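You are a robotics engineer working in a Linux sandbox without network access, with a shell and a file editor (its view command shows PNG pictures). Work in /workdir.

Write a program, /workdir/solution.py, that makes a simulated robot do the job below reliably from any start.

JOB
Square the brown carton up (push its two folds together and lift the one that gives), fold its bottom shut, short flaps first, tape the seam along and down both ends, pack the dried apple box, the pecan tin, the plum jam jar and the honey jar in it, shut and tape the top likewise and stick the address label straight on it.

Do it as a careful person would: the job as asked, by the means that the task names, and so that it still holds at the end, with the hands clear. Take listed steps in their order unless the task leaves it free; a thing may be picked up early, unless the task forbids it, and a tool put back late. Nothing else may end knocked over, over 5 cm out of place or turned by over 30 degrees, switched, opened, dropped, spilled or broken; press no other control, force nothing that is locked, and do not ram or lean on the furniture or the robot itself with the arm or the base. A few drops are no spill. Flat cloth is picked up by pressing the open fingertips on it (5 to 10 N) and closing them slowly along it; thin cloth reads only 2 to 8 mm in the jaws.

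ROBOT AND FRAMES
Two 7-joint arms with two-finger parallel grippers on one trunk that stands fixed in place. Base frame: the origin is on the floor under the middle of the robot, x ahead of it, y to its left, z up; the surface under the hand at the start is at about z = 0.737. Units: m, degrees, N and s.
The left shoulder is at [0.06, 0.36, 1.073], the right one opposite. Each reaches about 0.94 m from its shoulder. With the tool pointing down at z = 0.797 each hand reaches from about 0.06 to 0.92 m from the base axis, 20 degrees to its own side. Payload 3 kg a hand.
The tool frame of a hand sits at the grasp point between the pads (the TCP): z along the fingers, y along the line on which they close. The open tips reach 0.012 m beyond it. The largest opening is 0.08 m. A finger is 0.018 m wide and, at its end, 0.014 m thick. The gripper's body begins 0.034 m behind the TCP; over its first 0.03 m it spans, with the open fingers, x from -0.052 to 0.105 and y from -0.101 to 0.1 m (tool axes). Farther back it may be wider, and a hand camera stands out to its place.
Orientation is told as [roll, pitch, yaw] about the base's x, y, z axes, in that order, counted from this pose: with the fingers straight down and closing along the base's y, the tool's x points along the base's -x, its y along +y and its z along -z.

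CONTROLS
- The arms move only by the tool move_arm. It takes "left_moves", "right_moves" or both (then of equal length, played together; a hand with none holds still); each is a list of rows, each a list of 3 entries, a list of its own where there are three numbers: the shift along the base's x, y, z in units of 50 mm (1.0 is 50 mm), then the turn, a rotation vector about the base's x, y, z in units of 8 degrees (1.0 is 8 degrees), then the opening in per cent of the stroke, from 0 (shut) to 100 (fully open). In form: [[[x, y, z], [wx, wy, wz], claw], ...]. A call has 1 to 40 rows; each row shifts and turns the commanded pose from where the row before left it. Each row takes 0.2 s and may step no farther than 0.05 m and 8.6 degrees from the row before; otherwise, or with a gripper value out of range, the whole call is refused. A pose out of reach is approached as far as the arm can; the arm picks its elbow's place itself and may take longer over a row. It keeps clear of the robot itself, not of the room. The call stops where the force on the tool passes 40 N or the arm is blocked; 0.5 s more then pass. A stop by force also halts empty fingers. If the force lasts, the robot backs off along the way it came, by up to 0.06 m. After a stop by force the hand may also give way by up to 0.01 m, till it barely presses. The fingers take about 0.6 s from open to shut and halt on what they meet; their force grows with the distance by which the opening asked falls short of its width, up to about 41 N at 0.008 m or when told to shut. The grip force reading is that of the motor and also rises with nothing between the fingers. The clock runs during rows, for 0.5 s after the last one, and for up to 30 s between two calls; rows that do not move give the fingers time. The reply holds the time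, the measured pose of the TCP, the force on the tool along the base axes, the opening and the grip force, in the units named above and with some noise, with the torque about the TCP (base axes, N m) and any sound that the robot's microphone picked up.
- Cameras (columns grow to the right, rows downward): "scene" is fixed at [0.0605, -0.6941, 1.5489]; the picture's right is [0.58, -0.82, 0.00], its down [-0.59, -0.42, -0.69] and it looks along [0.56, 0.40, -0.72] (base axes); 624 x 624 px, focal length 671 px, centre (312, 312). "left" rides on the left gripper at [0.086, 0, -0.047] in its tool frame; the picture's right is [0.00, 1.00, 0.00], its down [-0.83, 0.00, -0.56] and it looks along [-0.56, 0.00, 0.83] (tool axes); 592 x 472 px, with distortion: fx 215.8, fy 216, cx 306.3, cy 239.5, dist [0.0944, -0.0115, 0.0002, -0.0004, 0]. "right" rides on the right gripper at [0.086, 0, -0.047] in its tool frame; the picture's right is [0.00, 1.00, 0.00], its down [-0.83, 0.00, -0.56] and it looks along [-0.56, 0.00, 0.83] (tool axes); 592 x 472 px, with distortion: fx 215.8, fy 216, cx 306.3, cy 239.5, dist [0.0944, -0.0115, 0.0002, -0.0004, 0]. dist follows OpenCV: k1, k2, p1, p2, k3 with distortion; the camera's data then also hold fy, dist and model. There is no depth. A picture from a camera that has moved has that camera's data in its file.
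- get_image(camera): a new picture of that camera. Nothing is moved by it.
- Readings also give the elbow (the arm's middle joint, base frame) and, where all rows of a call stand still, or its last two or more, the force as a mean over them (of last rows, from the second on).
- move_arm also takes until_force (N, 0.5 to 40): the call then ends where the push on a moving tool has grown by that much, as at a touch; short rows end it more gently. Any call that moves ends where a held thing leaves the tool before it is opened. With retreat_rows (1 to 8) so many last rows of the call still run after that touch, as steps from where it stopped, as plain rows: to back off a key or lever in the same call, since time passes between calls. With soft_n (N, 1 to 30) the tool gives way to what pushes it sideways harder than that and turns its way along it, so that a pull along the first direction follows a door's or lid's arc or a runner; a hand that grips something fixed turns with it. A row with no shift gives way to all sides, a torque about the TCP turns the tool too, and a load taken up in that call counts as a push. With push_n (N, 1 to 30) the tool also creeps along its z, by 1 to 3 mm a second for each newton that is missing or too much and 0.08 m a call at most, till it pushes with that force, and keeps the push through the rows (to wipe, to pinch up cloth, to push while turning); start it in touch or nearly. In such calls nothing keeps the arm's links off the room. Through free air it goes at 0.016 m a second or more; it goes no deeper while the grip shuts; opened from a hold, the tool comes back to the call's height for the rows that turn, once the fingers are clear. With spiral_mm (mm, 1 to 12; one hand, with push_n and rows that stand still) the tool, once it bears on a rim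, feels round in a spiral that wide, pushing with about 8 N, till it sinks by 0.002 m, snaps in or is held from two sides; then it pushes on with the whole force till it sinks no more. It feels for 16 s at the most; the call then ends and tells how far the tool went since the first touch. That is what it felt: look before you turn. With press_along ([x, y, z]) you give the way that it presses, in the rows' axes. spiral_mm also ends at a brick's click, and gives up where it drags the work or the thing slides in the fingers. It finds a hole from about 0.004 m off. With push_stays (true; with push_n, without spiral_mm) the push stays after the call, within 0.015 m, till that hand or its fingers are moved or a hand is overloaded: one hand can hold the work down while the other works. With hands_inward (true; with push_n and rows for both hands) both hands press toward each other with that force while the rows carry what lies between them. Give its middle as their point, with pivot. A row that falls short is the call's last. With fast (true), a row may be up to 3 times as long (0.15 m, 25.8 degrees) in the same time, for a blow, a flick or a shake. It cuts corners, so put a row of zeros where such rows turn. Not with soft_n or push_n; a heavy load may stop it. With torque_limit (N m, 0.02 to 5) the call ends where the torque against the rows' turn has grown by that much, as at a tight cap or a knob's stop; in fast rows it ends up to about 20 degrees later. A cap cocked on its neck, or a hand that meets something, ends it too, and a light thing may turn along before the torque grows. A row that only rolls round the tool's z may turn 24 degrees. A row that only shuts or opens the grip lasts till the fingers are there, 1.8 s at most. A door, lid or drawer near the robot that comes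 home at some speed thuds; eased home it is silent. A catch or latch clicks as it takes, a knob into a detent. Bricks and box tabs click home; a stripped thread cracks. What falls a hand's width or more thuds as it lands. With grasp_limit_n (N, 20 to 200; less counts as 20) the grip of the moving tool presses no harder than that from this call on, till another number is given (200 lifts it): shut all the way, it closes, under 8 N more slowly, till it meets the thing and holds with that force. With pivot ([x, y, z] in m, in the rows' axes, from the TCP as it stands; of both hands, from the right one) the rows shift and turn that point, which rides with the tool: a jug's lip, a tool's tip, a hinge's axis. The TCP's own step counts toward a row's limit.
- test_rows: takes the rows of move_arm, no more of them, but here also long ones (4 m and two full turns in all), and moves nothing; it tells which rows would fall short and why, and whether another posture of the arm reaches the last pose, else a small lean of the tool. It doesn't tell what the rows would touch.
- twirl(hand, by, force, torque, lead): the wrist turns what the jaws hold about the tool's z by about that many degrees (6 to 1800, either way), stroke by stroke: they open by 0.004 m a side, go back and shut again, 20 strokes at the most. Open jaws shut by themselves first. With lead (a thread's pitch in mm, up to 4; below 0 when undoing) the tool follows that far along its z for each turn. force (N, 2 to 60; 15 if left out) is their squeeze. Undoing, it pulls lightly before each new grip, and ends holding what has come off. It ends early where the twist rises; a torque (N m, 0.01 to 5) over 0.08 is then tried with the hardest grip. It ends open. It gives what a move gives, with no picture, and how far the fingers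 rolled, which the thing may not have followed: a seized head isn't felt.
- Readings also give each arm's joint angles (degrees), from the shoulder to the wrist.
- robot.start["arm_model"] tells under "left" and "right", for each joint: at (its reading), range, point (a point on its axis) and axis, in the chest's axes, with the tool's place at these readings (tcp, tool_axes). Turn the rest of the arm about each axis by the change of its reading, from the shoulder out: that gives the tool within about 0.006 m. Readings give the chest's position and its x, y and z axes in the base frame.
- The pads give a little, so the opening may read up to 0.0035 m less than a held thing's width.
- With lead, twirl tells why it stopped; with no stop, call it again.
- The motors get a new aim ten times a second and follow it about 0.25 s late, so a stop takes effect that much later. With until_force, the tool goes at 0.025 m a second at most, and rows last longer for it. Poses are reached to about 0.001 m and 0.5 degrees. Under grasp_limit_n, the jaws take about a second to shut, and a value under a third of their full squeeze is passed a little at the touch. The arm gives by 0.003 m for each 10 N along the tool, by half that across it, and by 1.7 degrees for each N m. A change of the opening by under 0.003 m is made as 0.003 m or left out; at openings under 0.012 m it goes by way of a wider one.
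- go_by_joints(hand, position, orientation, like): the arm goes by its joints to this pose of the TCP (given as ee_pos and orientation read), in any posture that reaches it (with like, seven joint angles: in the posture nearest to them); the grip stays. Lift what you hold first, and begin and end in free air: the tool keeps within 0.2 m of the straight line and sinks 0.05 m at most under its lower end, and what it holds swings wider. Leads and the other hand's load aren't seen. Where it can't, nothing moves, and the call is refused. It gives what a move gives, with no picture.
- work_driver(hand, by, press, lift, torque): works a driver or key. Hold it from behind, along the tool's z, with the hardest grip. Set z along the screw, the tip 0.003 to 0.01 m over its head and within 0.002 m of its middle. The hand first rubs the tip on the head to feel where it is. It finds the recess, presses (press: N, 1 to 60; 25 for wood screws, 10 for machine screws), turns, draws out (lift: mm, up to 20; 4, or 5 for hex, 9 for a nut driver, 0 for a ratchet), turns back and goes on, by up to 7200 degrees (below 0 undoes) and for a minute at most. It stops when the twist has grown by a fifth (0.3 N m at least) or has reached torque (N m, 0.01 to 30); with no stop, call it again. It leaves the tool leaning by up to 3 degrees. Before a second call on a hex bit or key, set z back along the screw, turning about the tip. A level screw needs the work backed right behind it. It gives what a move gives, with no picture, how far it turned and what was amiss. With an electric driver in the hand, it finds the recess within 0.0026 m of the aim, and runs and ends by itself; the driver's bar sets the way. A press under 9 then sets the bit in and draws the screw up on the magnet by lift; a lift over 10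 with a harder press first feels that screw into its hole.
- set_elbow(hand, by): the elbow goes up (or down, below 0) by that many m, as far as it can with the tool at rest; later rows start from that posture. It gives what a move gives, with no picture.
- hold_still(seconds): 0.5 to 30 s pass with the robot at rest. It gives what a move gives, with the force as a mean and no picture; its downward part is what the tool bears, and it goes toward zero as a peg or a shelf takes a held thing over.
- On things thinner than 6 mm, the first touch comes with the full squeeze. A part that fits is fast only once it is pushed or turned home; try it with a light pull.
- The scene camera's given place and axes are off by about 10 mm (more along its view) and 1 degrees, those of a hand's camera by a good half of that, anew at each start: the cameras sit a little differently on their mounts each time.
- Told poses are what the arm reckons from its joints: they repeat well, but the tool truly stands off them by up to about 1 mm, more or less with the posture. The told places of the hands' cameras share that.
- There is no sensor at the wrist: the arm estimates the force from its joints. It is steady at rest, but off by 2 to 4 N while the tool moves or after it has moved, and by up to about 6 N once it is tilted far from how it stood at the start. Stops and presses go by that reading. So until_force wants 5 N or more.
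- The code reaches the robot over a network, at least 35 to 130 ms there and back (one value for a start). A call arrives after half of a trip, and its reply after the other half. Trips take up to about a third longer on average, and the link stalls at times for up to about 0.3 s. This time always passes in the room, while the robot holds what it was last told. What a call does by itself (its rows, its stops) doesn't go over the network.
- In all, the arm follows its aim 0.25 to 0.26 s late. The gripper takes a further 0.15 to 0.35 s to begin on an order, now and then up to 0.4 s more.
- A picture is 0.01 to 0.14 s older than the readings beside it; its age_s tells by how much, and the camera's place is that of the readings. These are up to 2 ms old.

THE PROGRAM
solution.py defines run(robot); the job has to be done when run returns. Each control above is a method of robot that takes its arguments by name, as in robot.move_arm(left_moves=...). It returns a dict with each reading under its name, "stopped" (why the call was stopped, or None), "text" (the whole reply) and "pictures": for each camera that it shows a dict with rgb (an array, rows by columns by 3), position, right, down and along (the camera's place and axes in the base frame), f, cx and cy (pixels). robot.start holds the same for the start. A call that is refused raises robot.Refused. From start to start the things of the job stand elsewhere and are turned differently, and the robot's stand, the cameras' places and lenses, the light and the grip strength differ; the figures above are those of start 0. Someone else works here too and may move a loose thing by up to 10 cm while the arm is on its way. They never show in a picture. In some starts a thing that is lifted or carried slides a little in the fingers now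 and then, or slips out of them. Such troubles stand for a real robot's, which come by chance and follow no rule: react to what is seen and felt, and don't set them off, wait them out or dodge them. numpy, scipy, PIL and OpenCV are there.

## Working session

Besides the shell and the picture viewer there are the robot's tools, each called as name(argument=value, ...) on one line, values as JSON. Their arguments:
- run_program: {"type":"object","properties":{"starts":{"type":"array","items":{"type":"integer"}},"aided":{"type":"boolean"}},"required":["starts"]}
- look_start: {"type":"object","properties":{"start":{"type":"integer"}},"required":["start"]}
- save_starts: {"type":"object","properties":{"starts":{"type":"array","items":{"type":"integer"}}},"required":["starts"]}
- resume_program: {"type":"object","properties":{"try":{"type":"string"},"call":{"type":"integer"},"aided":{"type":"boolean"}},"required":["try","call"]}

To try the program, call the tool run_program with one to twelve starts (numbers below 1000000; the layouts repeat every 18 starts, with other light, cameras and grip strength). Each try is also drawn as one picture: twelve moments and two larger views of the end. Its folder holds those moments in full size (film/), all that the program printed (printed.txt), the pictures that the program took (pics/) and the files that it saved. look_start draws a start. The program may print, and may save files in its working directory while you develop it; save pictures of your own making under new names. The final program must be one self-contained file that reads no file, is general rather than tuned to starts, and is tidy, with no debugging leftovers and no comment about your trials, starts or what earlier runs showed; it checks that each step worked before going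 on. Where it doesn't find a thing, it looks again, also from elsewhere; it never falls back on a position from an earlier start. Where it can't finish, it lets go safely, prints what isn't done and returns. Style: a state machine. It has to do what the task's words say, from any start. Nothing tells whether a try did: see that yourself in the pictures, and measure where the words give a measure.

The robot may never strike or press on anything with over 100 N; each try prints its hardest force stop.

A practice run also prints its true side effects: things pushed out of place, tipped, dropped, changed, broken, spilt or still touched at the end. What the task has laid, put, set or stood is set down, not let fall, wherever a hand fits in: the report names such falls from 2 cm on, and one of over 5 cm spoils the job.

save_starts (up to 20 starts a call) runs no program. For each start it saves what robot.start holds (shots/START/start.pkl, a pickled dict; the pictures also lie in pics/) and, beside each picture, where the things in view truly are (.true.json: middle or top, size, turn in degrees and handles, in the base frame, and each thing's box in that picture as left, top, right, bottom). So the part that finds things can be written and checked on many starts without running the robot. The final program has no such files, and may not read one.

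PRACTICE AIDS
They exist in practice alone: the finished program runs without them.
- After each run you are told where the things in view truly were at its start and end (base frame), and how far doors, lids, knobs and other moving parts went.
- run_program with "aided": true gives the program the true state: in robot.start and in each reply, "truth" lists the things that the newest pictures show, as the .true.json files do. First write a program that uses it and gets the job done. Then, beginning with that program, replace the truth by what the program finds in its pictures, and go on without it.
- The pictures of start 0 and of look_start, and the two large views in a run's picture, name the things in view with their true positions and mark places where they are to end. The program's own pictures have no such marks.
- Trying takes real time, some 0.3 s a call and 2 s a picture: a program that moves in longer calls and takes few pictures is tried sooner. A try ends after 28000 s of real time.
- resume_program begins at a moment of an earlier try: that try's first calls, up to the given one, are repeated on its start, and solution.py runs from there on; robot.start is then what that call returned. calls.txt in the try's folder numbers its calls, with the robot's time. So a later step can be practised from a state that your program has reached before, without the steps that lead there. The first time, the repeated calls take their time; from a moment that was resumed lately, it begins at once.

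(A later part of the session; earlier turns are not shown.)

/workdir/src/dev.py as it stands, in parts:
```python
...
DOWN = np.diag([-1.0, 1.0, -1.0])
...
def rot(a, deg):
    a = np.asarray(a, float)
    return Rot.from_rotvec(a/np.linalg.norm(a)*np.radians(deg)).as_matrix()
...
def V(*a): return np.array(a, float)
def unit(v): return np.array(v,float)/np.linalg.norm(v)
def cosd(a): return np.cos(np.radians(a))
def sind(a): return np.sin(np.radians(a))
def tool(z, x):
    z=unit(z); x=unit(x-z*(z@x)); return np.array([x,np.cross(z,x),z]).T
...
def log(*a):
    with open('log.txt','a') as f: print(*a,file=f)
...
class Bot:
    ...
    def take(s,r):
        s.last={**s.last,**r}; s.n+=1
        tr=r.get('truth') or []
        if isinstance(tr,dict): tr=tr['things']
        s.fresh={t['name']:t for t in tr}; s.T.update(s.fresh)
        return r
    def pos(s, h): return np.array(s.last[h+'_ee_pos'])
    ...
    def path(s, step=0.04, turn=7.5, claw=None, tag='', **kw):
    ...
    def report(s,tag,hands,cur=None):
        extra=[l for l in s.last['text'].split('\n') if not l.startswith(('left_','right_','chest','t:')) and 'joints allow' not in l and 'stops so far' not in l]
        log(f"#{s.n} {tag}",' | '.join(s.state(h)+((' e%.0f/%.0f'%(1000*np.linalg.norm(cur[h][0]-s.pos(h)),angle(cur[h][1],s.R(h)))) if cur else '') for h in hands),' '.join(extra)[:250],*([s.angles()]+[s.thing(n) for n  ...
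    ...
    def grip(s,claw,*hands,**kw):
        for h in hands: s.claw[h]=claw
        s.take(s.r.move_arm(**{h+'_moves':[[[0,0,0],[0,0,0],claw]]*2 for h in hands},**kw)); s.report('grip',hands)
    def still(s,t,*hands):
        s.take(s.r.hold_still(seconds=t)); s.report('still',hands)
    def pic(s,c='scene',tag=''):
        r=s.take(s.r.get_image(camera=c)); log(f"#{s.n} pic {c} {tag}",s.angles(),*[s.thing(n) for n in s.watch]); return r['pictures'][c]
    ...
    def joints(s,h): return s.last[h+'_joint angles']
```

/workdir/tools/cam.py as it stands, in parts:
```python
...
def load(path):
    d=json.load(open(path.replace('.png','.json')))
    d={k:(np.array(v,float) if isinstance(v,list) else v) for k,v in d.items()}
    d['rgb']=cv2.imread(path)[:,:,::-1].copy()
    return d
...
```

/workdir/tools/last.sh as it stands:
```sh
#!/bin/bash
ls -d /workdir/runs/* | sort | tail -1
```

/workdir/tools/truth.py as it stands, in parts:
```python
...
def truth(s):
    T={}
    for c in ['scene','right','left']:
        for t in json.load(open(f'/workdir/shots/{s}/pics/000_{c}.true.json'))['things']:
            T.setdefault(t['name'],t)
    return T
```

```bash
cd /workdir && cat > exp/e6.py <<'EOF'
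def run(robot):
    b=Bot(robot); b.verbose=True
    yaw=-101.5; u=V(cosd(yaw),sind(yaw),0); f=np.cross(Z,u)
    b.pic()
    C=V(0.603,-0.312,0.885)
    def rows(dl,dr,n=1,**k):
        b.take(robot.move_arm(left_moves=[[(dl/n/0.05).tolist(),[0,0,0],b.claw['left']]]*n,right_moves=[[(dr/n/0.05).tolist(),[0,0,0],b.claw['right']]]*n,**k)); b.report('r',H)
    rows(-u*0.03,u*0.03)
    def hand(P,n,g):
        R=tool(cosd(g)*n-sind(g)*Z,(cosd(g)*Z+sind(g)*n)); return (P-R@V(0.009,0,0.012),R)
    def both(C,gap,g): return dict(left=hand(C-u*(0.124+gap),u,g),right=hand(C+u*(0.124+gap),-u,g))
    rows(Z*0.2,Z*0.2,5)
    b.path(left=(None,DOWN),right=(None,DOWN))
    b.path(**both(C+Z*0.12,0.05,80),claw=70)
    for g in (18,5):
        b.path(**both(C+Z*0.02,0.03,g),claw=70)
        b.path(**both(C,0.0,g),step=0.01); log(b.joints('left'),b.joints('right'))
        k=dict(push_n=10,hands_inward=True)
        rows(0*Z,0*Z,8,**k)
        rows(Z*0.015,Z*0.015,4,**k)
        b.still(3,*H); b.pic()
        rows(-Z*0.015,-Z*0.015,4,**k)
        rows(-u*0.02,u*0.02,2)
    b.pic('left')
EOF
cat src/dev.py exp/e6.py > solution.py
```

```text
(no output)
```

resume_program(try="016_start0", call=44, aided=true)

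```text
start 0: the program ran to its end; ended at 119 s after 22 calls; force stops 0; side effects: none; picture: runs/018_start0/film.png
truly, at the start (base frame, m): brown carton middle [0.626, -0.223, 0.739], turned -100.0 degrees; dried apple box middle [0.572, 0.027, 0.754], turned -103.0 degrees; brown carton inside top [0.582, -0.215, 0.826], turned -100.0 degrees; pecan tin middle [0.679, 0.162, 0.752], turned -87.0 degrees; plum jam jar middle [0.661, 0.063, 0.766], turned 106.0 degrees; honey jar middle [0.492, 0.071, 0.766], turned 81.0 degrees; address label middle [0.788, 0.063, 0.812], turned -72.0 degrees; brown carton back wall middle [0.596, -0.39, 0.749], turned to 178.0 degrees (shut 90.0, open 0.0); brown carton back bottom flap middle [0.503, -0.374, 0.749], turned to 0.0 degrees (shut 90.0, open 0.0); brown carton right wall middle [0.59, -0.425, 0.742], turned to 2.0 degrees (shut 90.0, open 0.0); brown carton right bottom flap middle [0.501, -0.409, 0.742], turned to -0.0 degrees (shut 90.0, open 0.0); brown carton back top flap middle [0.688, -0.407, 0.749], turned to 0.0 degrees (shut 90.0, open 0.0); brown carton front bottom flap middle [0.533, -0.207, 0.739], turned to 0.0 degrees (shut 90.0, open 0.0); brown carton left wall middle [0.632, -0.189, 0.746], turned to 2.0 degrees (shut 90.0, open 0.0); brown carton right top flap middle [0.678, -0.441, 0.742], turned to -0.0 degrees (shut 90.0, open 0.0); brown carton left bottom flap middle [0.543, -0.173, 0.746], turned to 0.0 degrees (shut 90.0, open 0.0)
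truly, at the end (base frame, m): brown carton middle [0.603, -0.312, 0.739], turned -102.0 degrees; brown carton right wall middle [0.578, -0.433, 0.826], turned to 88.7 degrees (shut 90.0, open 0.0); brown carton left wall middle [0.627, -0.194, 0.826], turned to 88.7 degrees (shut 90.0, open 0.0); brown carton right bottom flap middle [0.49, -0.415, 0.826], turned to -0.0 degrees (shut 90.0, open 0.0); brown carton right top flap middle [0.666, -0.451, 0.826], turned to 0.0 degrees (shut 90.0, open 0.0); brown carton left bottom flap middle [0.538, -0.177, 0.826], turned to 1.2 degrees (shut 90.0, open 0.0); brown carton left top flap middle [0.715, -0.213, 0.826], turned to 1.2 degrees (shut 90.0, open 0.0); brown carton back wall middle [0.602, -0.316, 0.913], turned to 91.3 degrees (shut 90.0, open 0.0); brown carton back top flap middle [0.694, -0.334, 0.913], turned to 0.0 degrees (shut 90.0, open 0.0); brown carton back bottom flap middle [0.51, -0.297, 0.913], turned to -1.2 degrees (shut 90.0, open 0.0); red tape gun middle [0.584, -0.607, 0.766], turned -16.0 degrees; brown carton front bottom flap middle [0.511, -0.293, 0.739], turned to 0.2 degrees (shut 90.0, open 0.0); leaflet middle [0.899, -0.431, 0.87], turned -90.0 degrees
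truly, parts that move: brown carton back wall turns from 90 (shut) to 0 (open) degrees: 178 at the start, 89.8 to 178 on the way, 91.3 at the end; brown carton back bottom flap turns from 90 (shut) to 0 (open) degrees: 0 at the start, -1.2 to 0 on the way, -1.2 at the end; brown carton right wall turns from 90 (shut) to 0 (open) degrees: 2 at the start, 2 to 90.2 on the way, 88.7 at the end; brown carton right bottom flap turns from 90 (shut) to 0 (open) degrees: -0 at the start, -0 to -0 on the way, -0 at the end; brown carton back top flap turns from 90 (shut) to 0 (open) degrees: 0 at the start, 0 to 0 on the way, 0 at the end; brown carton front bottom flap turns from 90 (shut) to 0 (open) degrees: 0 at the start, 0 to 0.2 on the way, 0.2 at the end; brown carton left wall turns from 90 (shut) to 0 (open) degrees: 2 at the start, 2 to 90.2 on the way, 88.7 at the end; brown carton right top flap turns from 90 (shut) to 0 (open) degrees: -0 at the start, -0 to -0 on the way, 0 at the end
```

```bash
cd /workdir && cat $(tools/last.sh)/log.txt | cut -c1-260
```

```text
#1 pic scene  bbf=-1 lbf=1 ltf=1 lw=88 rw=88 carton:[0.603, -0.312, 0.739] y-102 t0
#2 r L 634,-148,842 o63,-24,-141 F0.1,-2.8,-0.5 w56.0 | R 565,-478,842 o-64,-24,117 F2.4,2.1,-1.7 w56.0  bbf=-1 lbf=1 ltf=1 lw=88 rw=88 carton:[0.603, -0.312, 0.739] y-102 t0
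#3 r L 635,-148,1041 o63,-24,-141 F0.9,-3.1,-0.6 w56.0 | R 566,-479,1043 o-63,-24,117 F1.7,0.1,-1.0 w56.0  bbf=-1 lbf=1 ltf=1 lw=88 rw=88 carton:[0.603, -0.312, 0.739] y-102 t0
#4  L 634,-149,1043 o0,-0,-0 F0.7,-1.0,0.1 w56.0 e1/1 | R 565,-479,1042 o-0,-0,0 F-0.2,0.5,0.5 w56.0 e1/0  bbf=-1 lbf=1 ltf=1 lw=88 rw=88 carton:[0.603, -0.312, 0.739] y-102 t0
#5  L 640,-130,1013 o0,10,79 F1.0,0.8,-0.1 w56.0 e2/0 | R 567,-493,1015 o0,10,-102 F0.9,-0.7,0.3 w56.0 e1/0  bbf=-1 lbf=1 ltf=1 lw=88 rw=88 carton:[0.603, -0.312, 0.739] y-102 t0
#6  L 637,-147,900 o0,72,79 F-0.2,-3.2,-1.5 w56.0 e1/0 | R 570,-477,900 o0,72,-102 F1.7,-0.5,-0.8 w56.0 e0/0  bbf=-1 lbf=1 ltf=1 lw=88 rw=88 carton:[0.603, -0.312, 0.739] y-102 t0
#7  L 630,-176,880 o0,72,79 F-0.6,-1.9,-1.1 w56.0 e1/0 | R 575,-447,880 o0,72,-101 F1.9,-0.9,0.3 w56.0 e0/0  bbf=-1 lbf=1 ltf=1 lw=89 rw=89 carton:[0.603, -0.312, 0.739] y-102 t0
[46.3, 55.1, -19.7, 79.6, 103.1, 71.9, 51.8] [-9.2, 33.4, -22.3, 116.8, 73.0, 93.0, 26.9]
#8 r L 632,-177,879 o0,72,79 F0.9,9.4,-1.3 w56.0 | R 575,-446,881 o0,72,-101 F-1.2,-10.5,-1.8 w56.0  bbf=-1 lbf=1 ltf=1 lw=90 rw=90 carton:[0.602, -0.312, 0.739] y-101 t0
#9 r L 633,-177,894 o0,72,79 F2.0,11.4,-1.3 w56.0 | R 576,-446,896 o0,72,-101 F0.3,-12.4,-2.3 w56.0  bbf=-1 lbf=1 ltf=1 lw=90 rw=90 carton:[0.602, -0.312, 0.739] y-101 t0
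#10 still L 633,-177,895 o0,72,79 F1.4,11.1,-1.4 w56.0 | R 576,-446,896 o0,72,-101 F0.2,-12.2,-2.3 w56.0  bbf=-1 lbf=1 ltf=1 lw=90 rw=90 carton:[0.602, -0.312, 0.739] y-101 t0
#11 pic scene  bbf=-1 lbf=1 ltf=1 lw=90 rw=90 carton:[0.602, -0.312, 0.739] y-101 t0
#12 r L 632,-177,880 o0,72,79 F0.8,9.0,-1.1 w56.0 | R 576,-446,881 o0,72,-101 F-0.9,-9.4,2.2 w56.0  bbf=-1 lbf=1 ltf=1 lw=90 rw=90 carton:[0.602, -0.312, 0.739] y-101 t0
#13 r L 633,-164,880 o0,72,79 F-1.5,-2.0,-0.9 w56.0 | R 572,-460,880 o0,72,-101 F1.3,1.2,-0.3 w56.0  bbf=-1 lbf=1 ltf=1 lw=88 rw=88 carton:[0.602, -0.312, 0.739] y-101 t0
#14  L 636,-148,897 o2,85,80 F0.2,-4.0,-1.7 w56.0 e0/0 | R 570,-475,897 o-2,85,-103 F4.3,1.1,-1.3 w56.0 e1/0  bbf=-1 lbf=1 ltf=1 lw=88 rw=88 carton:[0.602, -0.312, 0.739] y-101 t0
#15  L 630,-178,877 o1,85,80 F-1.5,-3.5,-1.9 w56.0 e0/0 | R 574,-446,877 o2,85,-100 F2.5,0.4,-0.5 w56.0 e1/0  bbf=-1 lbf=1 ltf=1 lw=89 rw=89 carton:[0.602, -0.312, 0.739] y-101 t0
[39.5, 58.6, -12.5, 77.6, 109.0, 78.8, 45.6] [-15.7, 39.5, -18.0, 113.2, 76.6, 103.6, 24.3]
#16 r L 632,-178,877 o-3,85,76 F1.7,8.8,0.6 w56.0 | R 576,-445,877 o2,85,-100 F1.0,-11.6,-0.7 w56.0  bbf=-1 lbf=1 ltf=1 lw=89 rw=89 carton:[0.604, -0.312, 0.739] y-102 t0
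#17 r L 632,-179,891 o-3,85,76 F1.9,8.5,-3.3 w56.0 | R 576,-445,892 o2,85,-100 F2.4,-11.0,-2.4 w56.0  bbf=-1 lbf=1 ltf=1 lw=89 rw=89 carton:[0.604, -0.312, 0.753] y-102 t0
#18 still L 632,-179,891 o-3,85,76 F1.6,8.4,-3.1 w56.0 | R 576,-445,892 o2,85,-100 F2.4,-10.9,-2.5 w56.0  bbf=-1 lbf=1 ltf=1 lw=89 rw=89 carton:[0.604, -0.312, 0.753] y-102 t0
#19 pic scene  bbf=-1 lbf=1 ltf=1 lw=89 rw=89 carton:[0.604, -0.312, 0.753] y-102 t0
#20 r L 632,-179,877 o-3,85,76 F1.3,9.8,-0.1 w56.0 | R 576,-445,877 o2,85,-100 F-0.2,-10.4,1.1 w56.0  bbf=-1 lbf=1 ltf=1 lw=90 rw=90 carton:[0.604, -0.312, 0.739] y-102 t0
#21 r L 632,-166,877 o-2,85,76 F-0.4,-2.5,-2.6 w56.0 | R 573,-457,877 o2,85,-100 F3.5,3.8,-3.0 w56.0  bbf=-1 lbf=1 ltf=1 lw=88 rw=88 carton:[0.603, -0.312, 0.739] y-102 t0
#22 pic left  bbf=-1 lbf=1 ltf=1 lw=88 rw=88 carton:[0.603, -0.312, 0.739] y-102 t0
```

```bash
cd /workdir
cat > exp/e7.py <<'EOF'
def run(robot):
    b=Bot(robot); b.verbose=True
    b.pic()
    pl,pr=b.pos('left'),b.pos('right'); u=unit(pr-pl); u[2]=0; f=np.cross(Z,u)
    C=V(0.604,-0.312,0.826)
    k=dict(push_n=8,hands_inward=True)
    E=V(0.58,-0.30,0)
    seq={h:[] for h in H}
    for ph in np.linspace(0,90,13):
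        c=C+(E-C)*ph/90; c[2]=0.737+0.1355*sind(ph)+0.089*cosd(ph)+0.012
        Q=rot(Z,11.5*ph/90)@rot(-u,ph)
        for h in H: seq[h].append((c+Q@(b.pos(h)-C),Q@b.R(h)))
    b.path(**seq,step=0.025,turn=8,**k); b.pic()
    log(b.joints('left'),b.joints('right'))
    b.path(**{h:(b.pos(h)-Z*0.012,None) for h in H},step=0.003,**k)
    b.path(left=(b.pos('left')+Y*0.04,None),right=(b.pos('right')-Y*0.04,None),step=0.02)
    b.path(left=(b.pos('left')+Z*0.25,None),right=(b.pos('right')+Z*0.25,None))
    b.path(left=(V(0.55,-0.05,1.12),DOWN),right=(V(0.55,-0.55,1.12),DOWN))
    b.pic(); 
    for n,t in b.fresh.items():
        if 'carton' in n: log(n,t.get('centre'),t.get('pivot'),t.get('now'))
EOF
cat src/dev.py exp/e7.py > solution.py; python3 -c "
import pickle
s=pickle.load(open('shots/0/start.pkl','rb'))
for h in ('left','right'):
  m=s['arm_model'][h]
  print(m)
"
```

```text
{'at': [7.6, -4.47, 7.43, 126.54, 0.73, 57.8, 14.69], 'range': [[-164.0, 164.0], [-99.0, 99.0], [-164.0, 164.0], [6.0, 174.0], [-164.0, 164.0], [-33.0, 179.0], [-209.0, 119.0]], 'point': [[0.06, 0.36, 0.0], [0.06, 0.36, 0.0], [0.0356, 0.3633, 0.315], [0.115, 0.3419, 0.3214], [0.4719, 0.2476, 0.1872], [0.4719, 0.2476, 0.1872], [0.5572, 0.2253, 0.0804]], 'axis': [[0.0, 0.0, -1.0], [0.1322, 0.9912, 0.0], [0.0773, -0.0103, -0.997], [0.2589, 0.9658, 0.0101], [-0.8196, 0.2142, 0.5314], [0.2524, 0.9676, -0.0007], [-0.0014, 0.0011, 1.0]], 'slides': [False, False, False, False, False, False, False], 'tcp': [0.5573, 0.2252, -0.0196], 'tool_axes': [[-1.0, -0.0012, -0.0014], [-0.0012, 1.0, -0.0011], [0.0014, -0.0011, -1.0]]}
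{'at': [0.95, -3.82, 2.22, 128.83, 0.2, 55.07, 3.03], 'range': [[-164.0, 164.0], [-99.0, 99.0], [-164.0, 164.0], [6.0, 174.0], [-164.0, 164.0], [-33.0, 179.0], [-209.0, 119.0]], 'point': [[0.06, -0.36, 0.0], [0.06, -0.36, 0.0], [0.039, -0.3604, 0.3153], [0.1212, -0.3558, 0.3208], [0.4824, -0.3361, 0.168], [0.4824, -0.3361, 0.168], [0.5702, -0.3314, 0.0609]], 'axis': [[0.0, 0.0, 1.0], [-0.0167, 0.9999, 0.0], [-0.0666, -0.0011, 0.9978], [-0.0554, 0.9985, -0.0026], [0.8178, 0.0439, -0.5738], [-0.0533, 0.9986, 0.0003], [-0.0015, 0.0002, -1.0]], 'slides': [False, False, False, False, False, False, False], 'tcp': [0.57, -0.3314, -0.0391], 'tool_axes': [[-1.0, -0.0005, 0.0015], [-0.0005, 1.0, 0.0002], [-0.0015, 0.0002, -1.0]]}
```

resume_program(try="018_start0", call=60, aided=true)

```text
start 0: the program ran to its end; ended at 125 s after 8 calls; force stops 0; side effects: none; picture: runs/019_start0/film.png
truly, at the start (base frame, m): brown carton middle [0.626, -0.223, 0.739], turned -100.0 degrees; dried apple box middle [0.572, 0.027, 0.754], turned -103.0 degrees; brown carton inside top [0.582, -0.215, 0.826], turned -100.0 degrees; pecan tin middle [0.679, 0.162, 0.752], turned -87.0 degrees; plum jam jar middle [0.661, 0.063, 0.766], turned 106.0 degrees; honey jar middle [0.492, 0.071, 0.766], turned 81.0 degrees; address label middle [0.788, 0.063, 0.812], turned -72.0 degrees; brown carton back wall middle [0.596, -0.39, 0.749], turned to 178.0 degrees (shut 90.0, open 0.0); brown carton back bottom flap middle [0.503, -0.374, 0.749], turned to 0.0 degrees (shut 90.0, open 0.0); brown carton right wall middle [0.59, -0.425, 0.742], turned to 2.0 degrees (shut 90.0, open 0.0); brown carton right bottom flap middle [0.501, -0.409, 0.742], turned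 to -0.0 degrees (shut 90.0, open 0.0); brown carton back top flap middle [0.688, -0.407, 0.749], turned to 0.0 degrees (shut 90.0, open 0.0); brown carton front bottom flap middle [0.533, -0.207, 0.739], turned to 0.0 degrees (shut 90.0, open 0.0); brown carton left wall middle [0.632, -0.189, 0.746], turned to 2.0 degrees (shut 90.0, open 0.0); brown carton right top flap middle [0.678, -0.441, 0.742], turned to -0.0 degrees (shut 90.0, open 0.0); brown carton left bottom flap middle [0.543, -0.173, 0.746], turned to 0.0 degrees (shut 90.0, open 0.0)
truly, at the end (base frame, m): brown carton middle [0.498, -0.29, 0.874], turned -93.0 degrees; dried apple box middle [0.572, 0.028, 0.754], turned -104.0 degrees; brown carton inside top [0.584, -0.295, 0.918], turned -93.0 degrees; pecan tin middle [0.679, 0.162, 0.752], turned -87.0 degrees; plum jam jar middle [0.661, 0.063, 0.766], turned 106.0 degrees; honey jar middle [0.492, 0.071, 0.766], turned 81.0 degrees; address label middle [0.788, 0.063, 0.812], turned -72.0 degrees; brown carton left bottom flap middle [0.591, -0.175, 0.964], turned to 1.2 degrees (shut 90.0, open 0.0); brown carton right bottom flap middle [0.577, -0.417, 0.964], turned to 1.2 degrees (shut 90.0, open 0.0); brown carton left wall middle [0.591, -0.174, 0.874], turned to 89.3 degrees (shut 90.0, open 0.0); brown carton right wall middle [0.578, -0.418, 0.874], turned to 89.3 degrees (shut 90.0, open 0.0); brown carton front bottom flap middle [0.498, -0.29, 0.968], turned to 0.2 degrees (shut 90.0, open 0.0); brown carton back bottom flap middle [0.672, -0.302, 0.967], turned to -1.1 degrees (shut 90.0, open 0.0); brown carton left top flap middle [0.591, -0.175, 0.784], turned to 1.2 degrees (shut 90.0, open 0.0); brown carton right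 top flap middle [0.577, -0.417, 0.784], turned to 0.0 degrees (shut 90.0, open 0.0); red tape gun middle [0.575, -0.623, 0.766], turned -23.0 degrees
truly, parts that move: brown carton back wall turns from 90 (shut) to 0 (open) degrees: 178 at the start, 88.7 to 178 on the way, 90.7 at the end; brown carton back bottom flap turns from 90 (shut) to 0 (open) degrees: 0 at the start, -1.2 to 0 on the way, -1.1 at the end; brown carton right wall turns from 90 (shut) to 0 (open) degrees: 2 at the start, 2 to 91.3 on the way, 89.3 at the end; brown carton right bottom flap turns from 90 (shut) to 0 (open) degrees: -0 at the start, -0 to 2.3 on the way, 1.2 at the end; brown carton back top flap turns from 90 (shut) to 0 (open) degrees: 0 at the start, 0 to 0 on the way, 0 at the end; brown carton front bottom flap turns from 90 (shut) to 0 (open) degrees: 0 at the start, 0 to 0.2 on the way, 0.2 at the end; brown carton left wall turns from 90 (shut) to 0 (open) degrees: 2 at the start, 2 to 91.3 on the way, 89.3 at the end; brown carton right top flap turns from 90 (shut) to 0 (open) degrees: -0 at the start, -0 to -0 on the way, 0 at the end
```

```bash
cd /workdir && cat $(tools/last.sh)/log.txt | cut -c1-260
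```

```text
#1 pic scene  bbf=-1 lbf=1 ltf=1 lw=89 rw=89 carton:[0.604, -0.312, 0.739] y-102 t0
#2  L 638,-165,906 o87,12,173 F0.3,10.3,-4.8 w56.6 e22/12 | R 629,-438,903 o-90,8,-177 F1.5,-11.9,2.4 w56.3 e18/8 left hand out of reach, approached as far as the arm can: row 12 (row 12: joint 7 at its end (1 is at the shoulder); short by 0.009 m and 5.0 degr
#3 pic scene  bbf=-1 ftf=1 lbf=1 ltf=1 lw=91 rbf=2 rw=91 carton:[0.501, -0.296, 0.879] y-93 t85
[28.8, 52.5, 2.0, 83.5, 104.7, 70.4, 119.8] [-16.1, 51.2, -16.1, 89.7, 73.4, 117.9, 115.2]
#4  L 638,-165,896 o87,12,173 F-1.1,6.3,-3.4 w56.3 e2/0 | R 630,-438,891 o-90,8,-177 F1.5,-10.2,1.8 w56.3 e1/0  bbf=-1 ftf=2 lbf=1 ltf=1 lw=90 rbf=2 rw=90 carton:[0.5, -0.292, 0.88] y-94 t90
#5  L 635,-131,899 o88,12,173 F-1.2,-3.8,-0.8 w56.0 e8/1 | R 630,-474,888 o-90,8,-176 F3.6,2.4,-2.4 w56.0 e6/1  bbf=-1 ftf=1 lbf=1 ltf=1 lw=89 rbf=1 rw=89 carton:[0.498, -0.29, 0.874] y-93 t90
#6  L 635,-132,947 o88,12,173 F-1.0,-2.4,-2.6 w56.0 e202/0 | R 629,-474,960 o-90,8,-176 F2.3,2.5,0.3 w56.0 e179/0 left hand out of reach, approached as far as the arm can: row 2 (row 2: joint 7 at its end (1 is at the shoulder); short by 0.024 m and 0.0 degree
#7  L 550,-48,1119 o0,-0,-0 F-0.8,0.1,0.3 w56.0 e3/0 | R 550,-550,1122 o-0,-0,-0 F-1.0,-0.6,-2.0 w56.0 e2/0  bbf=-1 ftf=1 lbf=1 ltf=1 lw=89 rbf=1 rw=89 carton:[0.498, -0.29, 0.874] y-93 t90
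#8 pic scene  bbf=-1 lbf=1 ltf=1 lw=89 rbf=1 rw=89 carton:[0.498, -0.29, 0.874] y-93 t90
brown carton [0.498, -0.29, 0.874] None None
brown carton inside None None None
brown carton left bottom flap [0.591, -0.175, 0.964] [0.591, -0.174, 0.92] 1.2
brown carton right bottom flap [0.577, -0.417, 0.964] [0.577, -0.418, 0.92] 1.2
brown carton left wall [0.591, -0.174, 0.874] [0.676, -0.182, 0.874] 89.3
brown carton right wall [0.578, -0.418, 0.874] [0.493, -0.41, 0.874] 89.3
brown carton front bottom flap [0.498, -0.29, 0.968] [0.498, -0.29, 0.924] 0.2
brown carton back bottom flap [0.672, -0.302, 0.967] [0.671, -0.302, 0.924] -1.1
brown carton left top flap [0.591, -0.175, 0.784] [0.591, -0.174, 0.827] 1.2
brown carton right top flap [0.577, -0.417, 0.784] [0.577, -0.418, 0.827] 0.0
```

```bash
cd /workdir && tail -1 runs/019_start0/calls.txt && cat > exp/e8.py <<'EOF'
def run(robot):
    b=Bot(robot); b.verbose=True
    yaw=-93.3; u=V(cosd(yaw),sind(yaw),0); f=np.cross(Z,u)
    C=V(0.584,-0.296,0.920)
    R=tool(-Z,f*0-u*0+(-f))   # camera toward the robot, y along seam
    def at(s,r,a): return (C+s*u*(0.122-r*sind(a))+Z*(r*cosd(a))+f*0.026+s*u*0.012*cosd(a)+Z*(0.012+0.002),R)
    b.path(right=(C+u*0.15+f*0.026+Z*0.12,R),left=(C-u*0.25+f*0.026+Z*0.15,R),claw=0)
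    b.pic('left'); b.pic()
    b.path(right=(C+u*0.15+f*0.026+Z*0.075,R))
    b.path(right=[at(1,0.065,a) for a in (10,30,45)],step=0.02)
    for mx in (60,90,110,125,140):
        b.path(right=[at(1,0.045,a) for a in (45,(45+mx)/2,mx)],step=0.015,tag=str(mx))
        b.path(right=[at(1,0.045,a) for a in ((45+mx)/2,45,20,-10)],step=0.015,tag='rel')
    b.pic()
EOF
cat src/dev.py exp/e8.py > solution.py
```

```text
68 124.6 s get_image
```

resume_program(try="019_start0", call=68, aided=true)

```text
start 0: the program ran to its end; ended at 151 s after 16 calls; force stops 2, the hardest at 56 N; side effects: none; picture: runs/020_start0/film.png
truly, at the start (base frame, m): brown carton middle [0.626, -0.223, 0.739], turned -100.0 degrees; dried apple box middle [0.572, 0.027, 0.754], turned -103.0 degrees; brown carton inside top [0.582, -0.215, 0.826], turned -100.0 degrees; pecan tin middle [0.679, 0.162, 0.752], turned -87.0 degrees; plum jam jar middle [0.661, 0.063, 0.766], turned 106.0 degrees; honey jar middle [0.492, 0.071, 0.766], turned 81.0 degrees; address label middle [0.788, 0.063, 0.812], turned -72.0 degrees; brown carton back wall middle [0.596, -0.39, 0.749], turned to 178.0 degrees (shut 90.0, open 0.0); brown carton back bottom flap middle [0.503, -0.374, 0.749], turned to 0.0 degrees (shut 90.0, open 0.0); brown carton right wall middle [0.59, -0.425, 0.742], turned to 2.0 degrees (shut 90.0, open 0.0); brown carton right bottom flap middle [0.501, -0.409, 0.742], turned to -0.0 degrees (shut 90.0, open 0.0); brown carton back top flap middle [0.688, -0.407, 0.749], turned to 0.0 degrees (shut 90.0, open 0.0); brown carton front bottom flap middle [0.533, -0.207, 0.739], turned to 0.0 degrees (shut 90.0, open 0.0); brown carton left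 wall middle [0.632, -0.189, 0.746], turned to 2.0 degrees (shut 90.0, open 0.0); brown carton right top flap middle [0.678, -0.441, 0.742], turned to -0.0 degrees (shut 90.0, open 0.0); brown carton left bottom flap middle [0.543, -0.173, 0.746], turned to 0.0 degrees (shut 90.0, open 0.0)
truly, at the end (base frame, m): brown carton middle [0.497, -0.256, 0.874], turned -94.0 degrees; dried apple box middle [0.572, 0.028, 0.754], turned -104.0 degrees; brown carton inside top [0.583, -0.263, 0.918], turned -94.0 degrees; pecan tin middle [0.679, 0.162, 0.752], turned -87.0 degrees; plum jam jar middle [0.661, 0.063, 0.766], turned 106.0 degrees; honey jar middle [0.492, 0.071, 0.766], turned 81.0 degrees; address label middle [0.788, 0.063, 0.812], turned -72.0 degrees; brown carton right bottom flap middle [0.578, -0.353, 0.947], turned to 52.8 degrees (shut 90.0, open 0.0); brown carton right wall middle [0.574, -0.387, 0.874], turned to 87.9 degrees (shut 90.0, open 0.0); brown carton left bottom flap middle [0.592, -0.145, 0.964], turned to 0.6 degrees (shut 90.0, open 0.0); brown carton back bottom flap middle [0.67, -0.275, 0.967], turned to -1.3 degrees (shut 90.0, open 0.0); brown carton right top flap middle [0.574, -0.387, 0.784], turned to -0.1 degrees (shut 90.0, open 0.0); brown carton back wall middle [0.669, -0.275, 0.874], turned to 92.1 degrees (shut 90.0, open 0.0); brown carton front bottom flap middle [0.496, -0.256, 0.968], turned to -1.0 degrees (shut 90.0, open 0.0); brown carton left wall middle [0.592, -0.144, 0.874], turned to 87.9 degrees (shut 90.0, open 0.0); brown carton back top flap middle [0.669, -0.275, 0.78], turned to 0.1 degrees (shut 90.0, open 0.0)
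truly, parts that move: brown carton back wall turns from 90 (shut) to 0 (open) degrees: 178 at the start, 88.7 to 178 on the way, 92.1 at the end; brown carton back bottom flap turns from 90 (shut) to 0 (open) degrees: 0 at the start, -1.3 to 0 on the way, -1.3 at the end; brown carton right wall turns from 90 (shut) to 0 (open) degrees: 2 at the start, 2 to 91.3 on the way, 87.9 at the end; brown carton right bottom flap turns from 90 (shut) to 0 (open) degrees: -0 at the start, -0 to 95 on the way, 52.8 at the end; brown carton back top flap turns from 90 (shut) to 0 (open) degrees: 0 at the start, -0.9 to 2.6 on the way, 0.1 at the end; brown carton front bottom flap turns from 90 (shut) to 0 (open) degrees: 0 at the start, -1 to 0.2 on the way, -1 at the end; brown carton left wall turns from 90 (shut) to 0 (open) degrees: 2 at the start, 2 to 91.3 on the way, 87.9 at the end; brown carton right top flap turns from 90 (shut) to 0 (open) degrees: -0 at the start, -0.1 to -0 on the way, -0.1 at the end
```

```bash
cd /workdir && cat $(tools/last.sh)/log.txt | cut -c1-260
```

```text
#1  L 623,-48,1070 o0,0,-3 F0.7,0.0,0.7 w0.0 e1/0 | R 601,-447,1040 o-0,0,-3 F-1.5,-0.4,-2.7 w0.0 e1/0  bbf=-1 lbf=1 lw=89 rbf=1 rw=89 carton:[0.498, -0.29, 0.874] y-93 t90
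#2 pic left  bbf=-1 lbf=1 lw=89 rbf=1 rw=89 carton:[0.498, -0.29, 0.874] y-93 t90
#3 pic scene  bbf=-1 lbf=1 lw=89 rbf=1 rw=89 carton:[0.498, -0.29, 0.874] y-93 t90
#4  R 601,-448,995 o-0,0,-3 F-1.3,-0.5,-0.6 w0.0 e1/0  bbf=-1 lbf=1 lw=89 rbf=1 rw=89 carton:[0.498, -0.29, 0.874] y-93 t90
#5  R 605,-382,980 o0,0,-3 F0.8,-4.6,1.0 w0.0 e0/0  bbf=-1 lbf=1 lw=89 rbf=1 rw=89 carton:[0.498, -0.235, 0.874] y-90 t90
#6 60 R 608,-386,971 o2,-1,-3 F-1.6,-1.8,25.5 w0.0 e15/2  bbf=-1 btf=1 lbf=1 lw=89 rbf=3 rw=89 carton:[0.5, -0.235, 0.874] y-90 t90
#7 rel R 599,-439,965 o-1,0,-4 F0.5,0.5,0.2 w0.0 e13/1  bbf=-1 lbf=1 ltf=1 lw=88 rbf=19 rw=88 carton:[0.493, -0.271, 0.898] y-90 t90
#8 90 R 607,-375,938 o0,0,-3 F-0.8,-0.8,11.0 w0.0 e5/0  bbf=-1 btf=2 fbf=-1 lw=88 rbf=76 rw=88 carton:[0.498, -0.252, 0.887] y-90 t90
#9 rel R 600,-438,972 o-0,0,-3 F-1.6,0.9,-2.6 w0.0 e6/0  bbf=-1 fbf=-1 lw=87 rbf=36 rw=87 carton:[0.496, -0.254, 0.874] y-92 t90
#10 110 R 609,-374,933 o-0,-1,-4 F-1.9,0.3,26.6 w0.0 e15/1  bbf=-1 btf=2 fbf=-1 lw=87 rbf=95 rw=87 carton:[0.501, -0.254, 0.874] y-93 t90
#11 rel R 598,-438,964 o0,1,-3 F-0.7,0.1,-1.3 w0.0 e15/1  bbf=-1 fbf=-1 lw=87 rbf=46 rw=87 carton:[0.496, -0.26, 0.874] y-93 t90
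#12 125 R 612,-375,934 o0,-1,-3 F-1.8,1.2,4.5 w0.0 e27/1 stopped in row 8 (right hand): the force on the tool passed its limit at 46 N (the readings are from after the stop); the commanded pose is now the measured one bbf=-1 btf=1 fbf=-1 lw=87 rbf=89 rw=87 car
#13 rel R 601,-440,977 o-0,-0,-3 F-0.3,-0.3,-1.2 w0.0 e2/0  bbf=-1 fbf=-1 lw=87 rbf=50 rw=87 carton:[0.498, -0.256, 0.874] y-94 t90
#14 140 R 611,-378,934 o-0,-1,-3 F-2.0,-1.2,7.3 w0.0 e35/1 stopped in row 10 (right hand): the force on the tool passed its limit at 56 N (the readings are from after the stop); the commanded pose is now the measured one bbf=-1 btf=2 fbf=-1 lw=87 rbf=89 rw=87 
#15 rel R 601,-439,978 o0,0,-3 F-1.5,1.2,-2.3 w0.0 e1/0  bbf=-1 fbf=-1 lw=87 rbf=52 rw=87 carton:[0.497, -0.256, 0.874] y-94 t90
#16 pic scene  bbf=-1 fbf=-1 lw=87 rbf=52 rw=87 carton:[0.497, -0.256, 0.874] y-94 t90
```

```bash
cd /workdir && cat > exp/e8.py <<'EOF'
def run(robot):
    b=Bot(robot); b.verbose=True
    yaw=-93.3; u=V(cosd(yaw),sind(yaw),0); f=np.cross(Z,u)
    C=V(0.584,-0.296,0.920)
    R=tool(-Z,-f)
    def at(s,r,a): return (C+s*u*(0.122-r*sind(a))+Z*(r*cosd(a))+f*0.026+s*u*0.012*np.clip(3*cosd(a),-1,1)+Z*(0.012+0.002),R)
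    def go(r,aa,**k): b.path(right=[at(1,r,a) for a in aa],left=[at(-1,r,a) for a in aa],step=0.015,**k)
    b.path(right=(C+u*0.15+f*0.026+Z*0.12,R),left=(C-u*0.15+f*0.026+Z*0.12,R),claw=0)
    b.pic('left')
    go(0.06,(-10,))
    go(0.05,(10,25,35)); b.pic()
    b.path(left=(b.pos('left')-u*0.06+Z*0.03,R)); b.pic()
    C[:2]=(V(*b.T['brown carton']['centre'])+f*0.087)[:2]
    for mx in (60,90,110,125,140):
        b.path(right=[at(1,0.05,a) for a in (45,(45+mx)/2,mx)],step=0.015,tag=str(mx))
        b.path(right=[at(1,0.05,a) for a in ((45+mx)/2,45,35)],step=0.015,tag='rel')
    b.pic()
EOF
cat src/dev.py exp/e8.py > solution.py
```

```text
(no output)
```

resume_program(try="019_start0", call=68, aided=true)

```text
start 0: the program ran to its end; ended at 149 s after 18 calls; force stops 0; side effects: none; picture: runs/021_start0/film.png
truly, at the start (base frame, m): brown carton middle [0.626, -0.223, 0.739], turned -100.0 degrees; dried apple box middle [0.572, 0.027, 0.754], turned -103.0 degrees; brown carton inside top [0.582, -0.215, 0.826], turned -100.0 degrees; pecan tin middle [0.679, 0.162, 0.752], turned -87.0 degrees; plum jam jar middle [0.661, 0.063, 0.766], turned 106.0 degrees; honey jar middle [0.492, 0.071, 0.766], turned 81.0 degrees; address label middle [0.788, 0.063, 0.812], turned -72.0 degrees; brown carton back wall middle [0.596, -0.39, 0.749], turned to 178.0 degrees (shut 90.0, open 0.0); brown carton back bottom flap middle [0.503, -0.374, 0.749], turned to 0.0 degrees (shut 90.0, open 0.0); brown carton right wall middle [0.59, -0.425, 0.742], turned to 2.0 degrees (shut 90.0, open 0.0); brown carton right bottom flap middle [0.501, -0.409, 0.742], turned to -0.0 degrees (shut 90.0, open 0.0); brown carton back top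 flap middle [0.688, -0.407, 0.749], turned to 0.0 degrees (shut 90.0, open 0.0); brown carton front bottom flap middle [0.533, -0.207, 0.739], turned to 0.0 degrees (shut 90.0, open 0.0); brown carton left wall middle [0.632, -0.189, 0.746], turned to 2.0 degrees (shut 90.0, open 0.0); brown carton right top flap middle [0.678, -0.441, 0.742], turned to -0.0 degrees (shut 90.0, open 0.0); brown carton left bottom flap middle [0.543, -0.173, 0.746], turned to 0.0 degrees (shut 90.0, open 0.0)
truly, at the end (base frame, m): brown carton middle [0.498, -0.284, 0.874], turned -96.0 degrees; dried apple box middle [0.572, 0.028, 0.754], turned -104.0 degrees; brown carton inside top [0.584, -0.293, 0.918], turned -96.0 degrees; pecan tin middle [0.679, 0.162, 0.752], turned -87.0 degrees; plum jam jar middle [0.661, 0.063, 0.766], turned 106.0 degrees; honey jar middle [0.492, 0.071, 0.766], turned 81.0 degrees; address label middle [0.788, 0.063, 0.812], turned -72.0 degrees; brown carton right bottom flap middle [0.577, -0.375, 0.93], turned to 77.5 degrees (shut 90.0, open 0.0); brown carton left bottom flap middle [0.595, -0.185, 0.962], turned to 13.4 degrees (shut 90.0, open 0.0); brown carton right wall middle [0.571, -0.417, 0.874], turned to 87.7 degrees (shut 90.0, open 0.0); brown carton back bottom flap middle [0.671, -0.308, 0.968], turned to -1.2 degrees (shut 90.0, open 0.0); brown carton left wall middle [0.597, -0.175, 0.874], turned to 87.7 degrees (shut 90.0, open 0.0); brown carton back wall middle [0.67, -0.308, 0.874], turned to 92.3 degrees (shut 90.0, open 0.0); brown carton front bottom flap middle [0.498, -0.284, 0.968], turned to 0.2 degrees (shut 90.0, open 0.0); brown carton right top flap middle [0.571, -0.417, 0.784], turned to -0.1 degrees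 (shut 90.0, open 0.0); brown carton back top flap middle [0.669, -0.308, 0.78], turned to 0.5 degrees (shut 90.0, open 0.0)
truly, parts that move: brown carton back wall turns from 90 (shut) to 0 (open) degrees: 178 at the start, 90.7 to 178 on the way, 92.3 at the end; brown carton back bottom flap turns from 90 (shut) to 0 (open) degrees: 0 at the start, -1.2 to 0 on the way, -1.2 at the end; brown carton right wall turns from 90 (shut) to 0 (open) degrees: 2 at the start, 2 to 89.3 on the way, 87.7 at the end; brown carton right bottom flap turns from 90 (shut) to 0 (open) degrees: -0 at the start, -0 to 149.4 on the way, 77.5 at the end; brown carton back top flap turns from 90 (shut) to 0 (open) degrees: 0 at the start, 0 to 1.4 on the way, 0.5 at the end; brown carton front bottom flap turns from 90 (shut) to 0 (open) degrees: 0 at the start, 0 to 0.2 on the way, 0.2 at the end; brown carton left wall turns from 90 (shut) to 0 (open) degrees: 2 at the start, 2 to 89.3 on the way, 87.7 at the end; brown carton right top flap turns from 90 (shut) to 0 (open) degrees: -0 at the start, -0.1 to -0 on the way, -0.1 at the end
```

```bash
cd /workdir && cat $(tools/last.sh)/log.txt | cut -c1-360
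```

```text
#1  L 618,-148,1040 o-0,0,-3 F0.5,-0.4,0.5 w0.0 e1/1 | R 601,-447,1040 o0,0,-3 F-2.0,-1.5,-0.5 w0.0 e0/0  bbf=-1 lbf=1 ltf=1 lw=89 rbf=1 rw=89 carton:[0.498, -0.29, 0.874] y-93 t90
#2 pic left  bbf=-1 lbf=1 ltf=1 lw=89 rbf=1 rw=89 carton:[0.498, -0.29, 0.874] y-93 t90
#3  L 618,-153,993 o0,-0,-3 F-0.9,-0.5,1.6 w0.0 e1/0 | R 601,-442,993 o-0,-0,-3 F-1.6,-0.1,-1.0 w0.0 e0/0  bbf=-1 lbf=1 ltf=1 lw=89 rbf=1 rw=89 carton:[0.498, -0.29, 0.874] y-93 t90
#4  L 617,-192,979 o0,0,-3 F-1.8,2.7,4.9 w0.0 e4/0 | R 604,-404,977 o0,-0,-4 F2.0,-6.3,4.1 w0.0 e2/0  bbf=-1 lbf=33 ltf=1 lw=89 rbf=33 rw=89 carton:[0.499, -0.29, 0.874] y-93 t90
#5 pic scene  bbf=-1 lbf=33 ltf=1 lw=89 rbf=33 rw=89 carton:[0.499, -0.29, 0.874] y-93 t90
#6  L 620,-133,1006 o0,0,-3 F0.0,-0.2,0.1 w0.0 e4/0  bbf=-1 lbf=13 ltf=1 lw=89 rbf=32 rw=89 carton:[0.499, -0.288, 0.874] y-93 t90
#7 pic scene  bbf=-1 lbf=13 ltf=1 lw=89 rbf=32 rw=89 carton:[0.499, -0.288, 0.874] y-93 t90
#8 60 R 607,-385,960 o0,0,-4 F-1.4,0.2,6.6 w0.0 e1/0  bbf=-1 btf=1 lbf=13 lw=88 rbf=60 rw=88 carton:[0.5, -0.287, 0.874] y-93 t90
#9 rel R 605,-400,973 o-0,0,-3 F-0.2,-0.9,-0.4 w0.0 e2/1  bbf=-1 lbf=13 ltf=1 lw=88 rbf=38 rw=88 carton:[0.5, -0.287, 0.874] y-93 t90
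#10 90 R 609,-367,936 o0,-0,-3 F-2.0,-3.9,3.5 w0.0 e2/0  bbf=-1 btf=1 lbf=13 lw=87 rbf=87 rw=87 carton:[0.501, -0.272, 0.874] y-93 t90
#11 rel R 605,-400,972 o0,0,-3 F-1.1,1.1,-2.9 w0.0 e3/0  bbf=-1 lbf=13 ltf=1 lw=87 rbf=43 rw=87 carton:[0.5, -0.279, 0.874] y-94 t90
#12 110 R 609,-358,922 o-0,-0,-3 F-0.4,-2.8,9.2 w0.0 e5/0  bbf=-1 lbf=13 lw=87 rbf=120 rw=87 carton:[0.501, -0.26, 0.874] y-93 t90
#13 rel R 605,-399,971 o0,0,-3 F-0.9,-0.1,-2.7 w0.0 e4/0  bbf=-1 lbf=13 ltf=1 lw=87 rbf=60 rw=87 carton:[0.5, -0.277, 0.874] y-94 t90
#14 125 R 609,-363,908 o0,0,-3 F-0.2,-2.6,6.8 w0.0 e3/0  bbf=-1 lbf=13 lw=87 rbf=139 rw=87 carton:[0.5, -0.265, 0.874] y-94 t90
#15 rel R 605,-401,972 o0,0,-3 F0.0,-0.5,-2.3 w0.0 e3/0  bbf=-1 lbf=13 ltf=1 lw=87 rbf=71 rw=87 carton:[0.498, -0.281, 0.874] y-95 t90
#16 140 R 608,-371,898 o-0,0,-3 F-0.3,2.3,5.9 w0.0 e3/0  bbf=-1 lbf=13 lw=87 rbf=149 rw=87 carton:[0.498, -0.272, 0.874] y-94 t90
#17 rel R 605,-401,973 o0,0,-3 F-1.0,-2.7,-3.2 w0.0 e2/0  bbf=-1 lbf=13 lw=87 rbf=77 rw=87 carton:[0.498, -0.284, 0.874] y-96 t90
#18 pic scene  bbf=-1 lbf=13 lw=87 rbf=77 rw=87 carton:[0.498, -0.284, 0.874] y-96 t90
```

```bash
cd /workdir
cat tools/truth.py; cat > /tmp/lay.py <<'EOF'
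import sys; sys.path.insert(0,'/workdir/tools')
from truth import truth
import numpy as np, cv2
ims=[]
for s in range(18):
    T=truth(s); S=260
    im=np.full((220,330,3),255,np.uint8)
    P=lambda x,y:(int((0.4-y)*S),int((1.08-x)*S))
    for x in np.arange(0.3,1.05,0.1): cv2.line(im,P(x,.4),P(x,-.9),(225,225,225) if abs(x-.5)>.01 else (150,150,150))
    for y in np.arange(-0.8,0.4,0.1): cv2.line(im,P(0,y),P(1.1,y),(225,225,225) if abs(y)>.01 else (150,150,150))
    def rect(c,sz,yaw,col,off=0):
        u=np.array([np.cos(np.radians(yaw)),np.sin(np.radians(yaw))]); f=np.array([-u[1],u[0]])
        c=np.array(c[:2])+off*u
        cv2.polylines(im,[np.array([P(*(c+a*u*sz[0]/2+b*f*sz[1]/2)) for a,b in((1,1),(1,-1),(-1,-1),(-1,1))])],1,col,2)
    t=T['brown carton']; rect(t['centre'],(.41,.271),t['yaw'],(30,90,150),.085)
    for n,col in (('dried apple box',(0,160,0)),('pecan tin',(200,0,0)),('plum jam jar',(120,0,160)),('honey jar',(0,190,230)),('address label',(0,0,0)),('red tape gun',(0,0,255)),('leaflet',(128,128,128))):
        if n in T: rect(T[n]['centre'],T[n]['size'],T[n]['yaw'],col)
    cv2.circle(im,P(.06,.36),int(.79*S),(255,150,150)); cv2.circle(im,P(.06,-.36),int(.79*S),(150,150,255))
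    cv2.putText(im,str(s),(5,210),0,.7,(0,0,0),2); cv2.rectangle(im,(0,0),(329,219),(0,0,0))
    ims.append(im)
ims+= [ims[0]*0]*2
cv2.imwrite('/workdir/view/a.png',np.vstack([np.hstack(ims[i:i+4]) for i in range(0,20,4)]))
EOF
python3 /tmp/lay.py
```

```text
import json,glob
def truth(s):
    T={}
    for c in ['scene','right','left']:
        for t in json.load(open(f'/workdir/shots/{s}/pics/000_{c}.true.json'))['things']:
            T.setdefault(t['name'],t)
    return T
```

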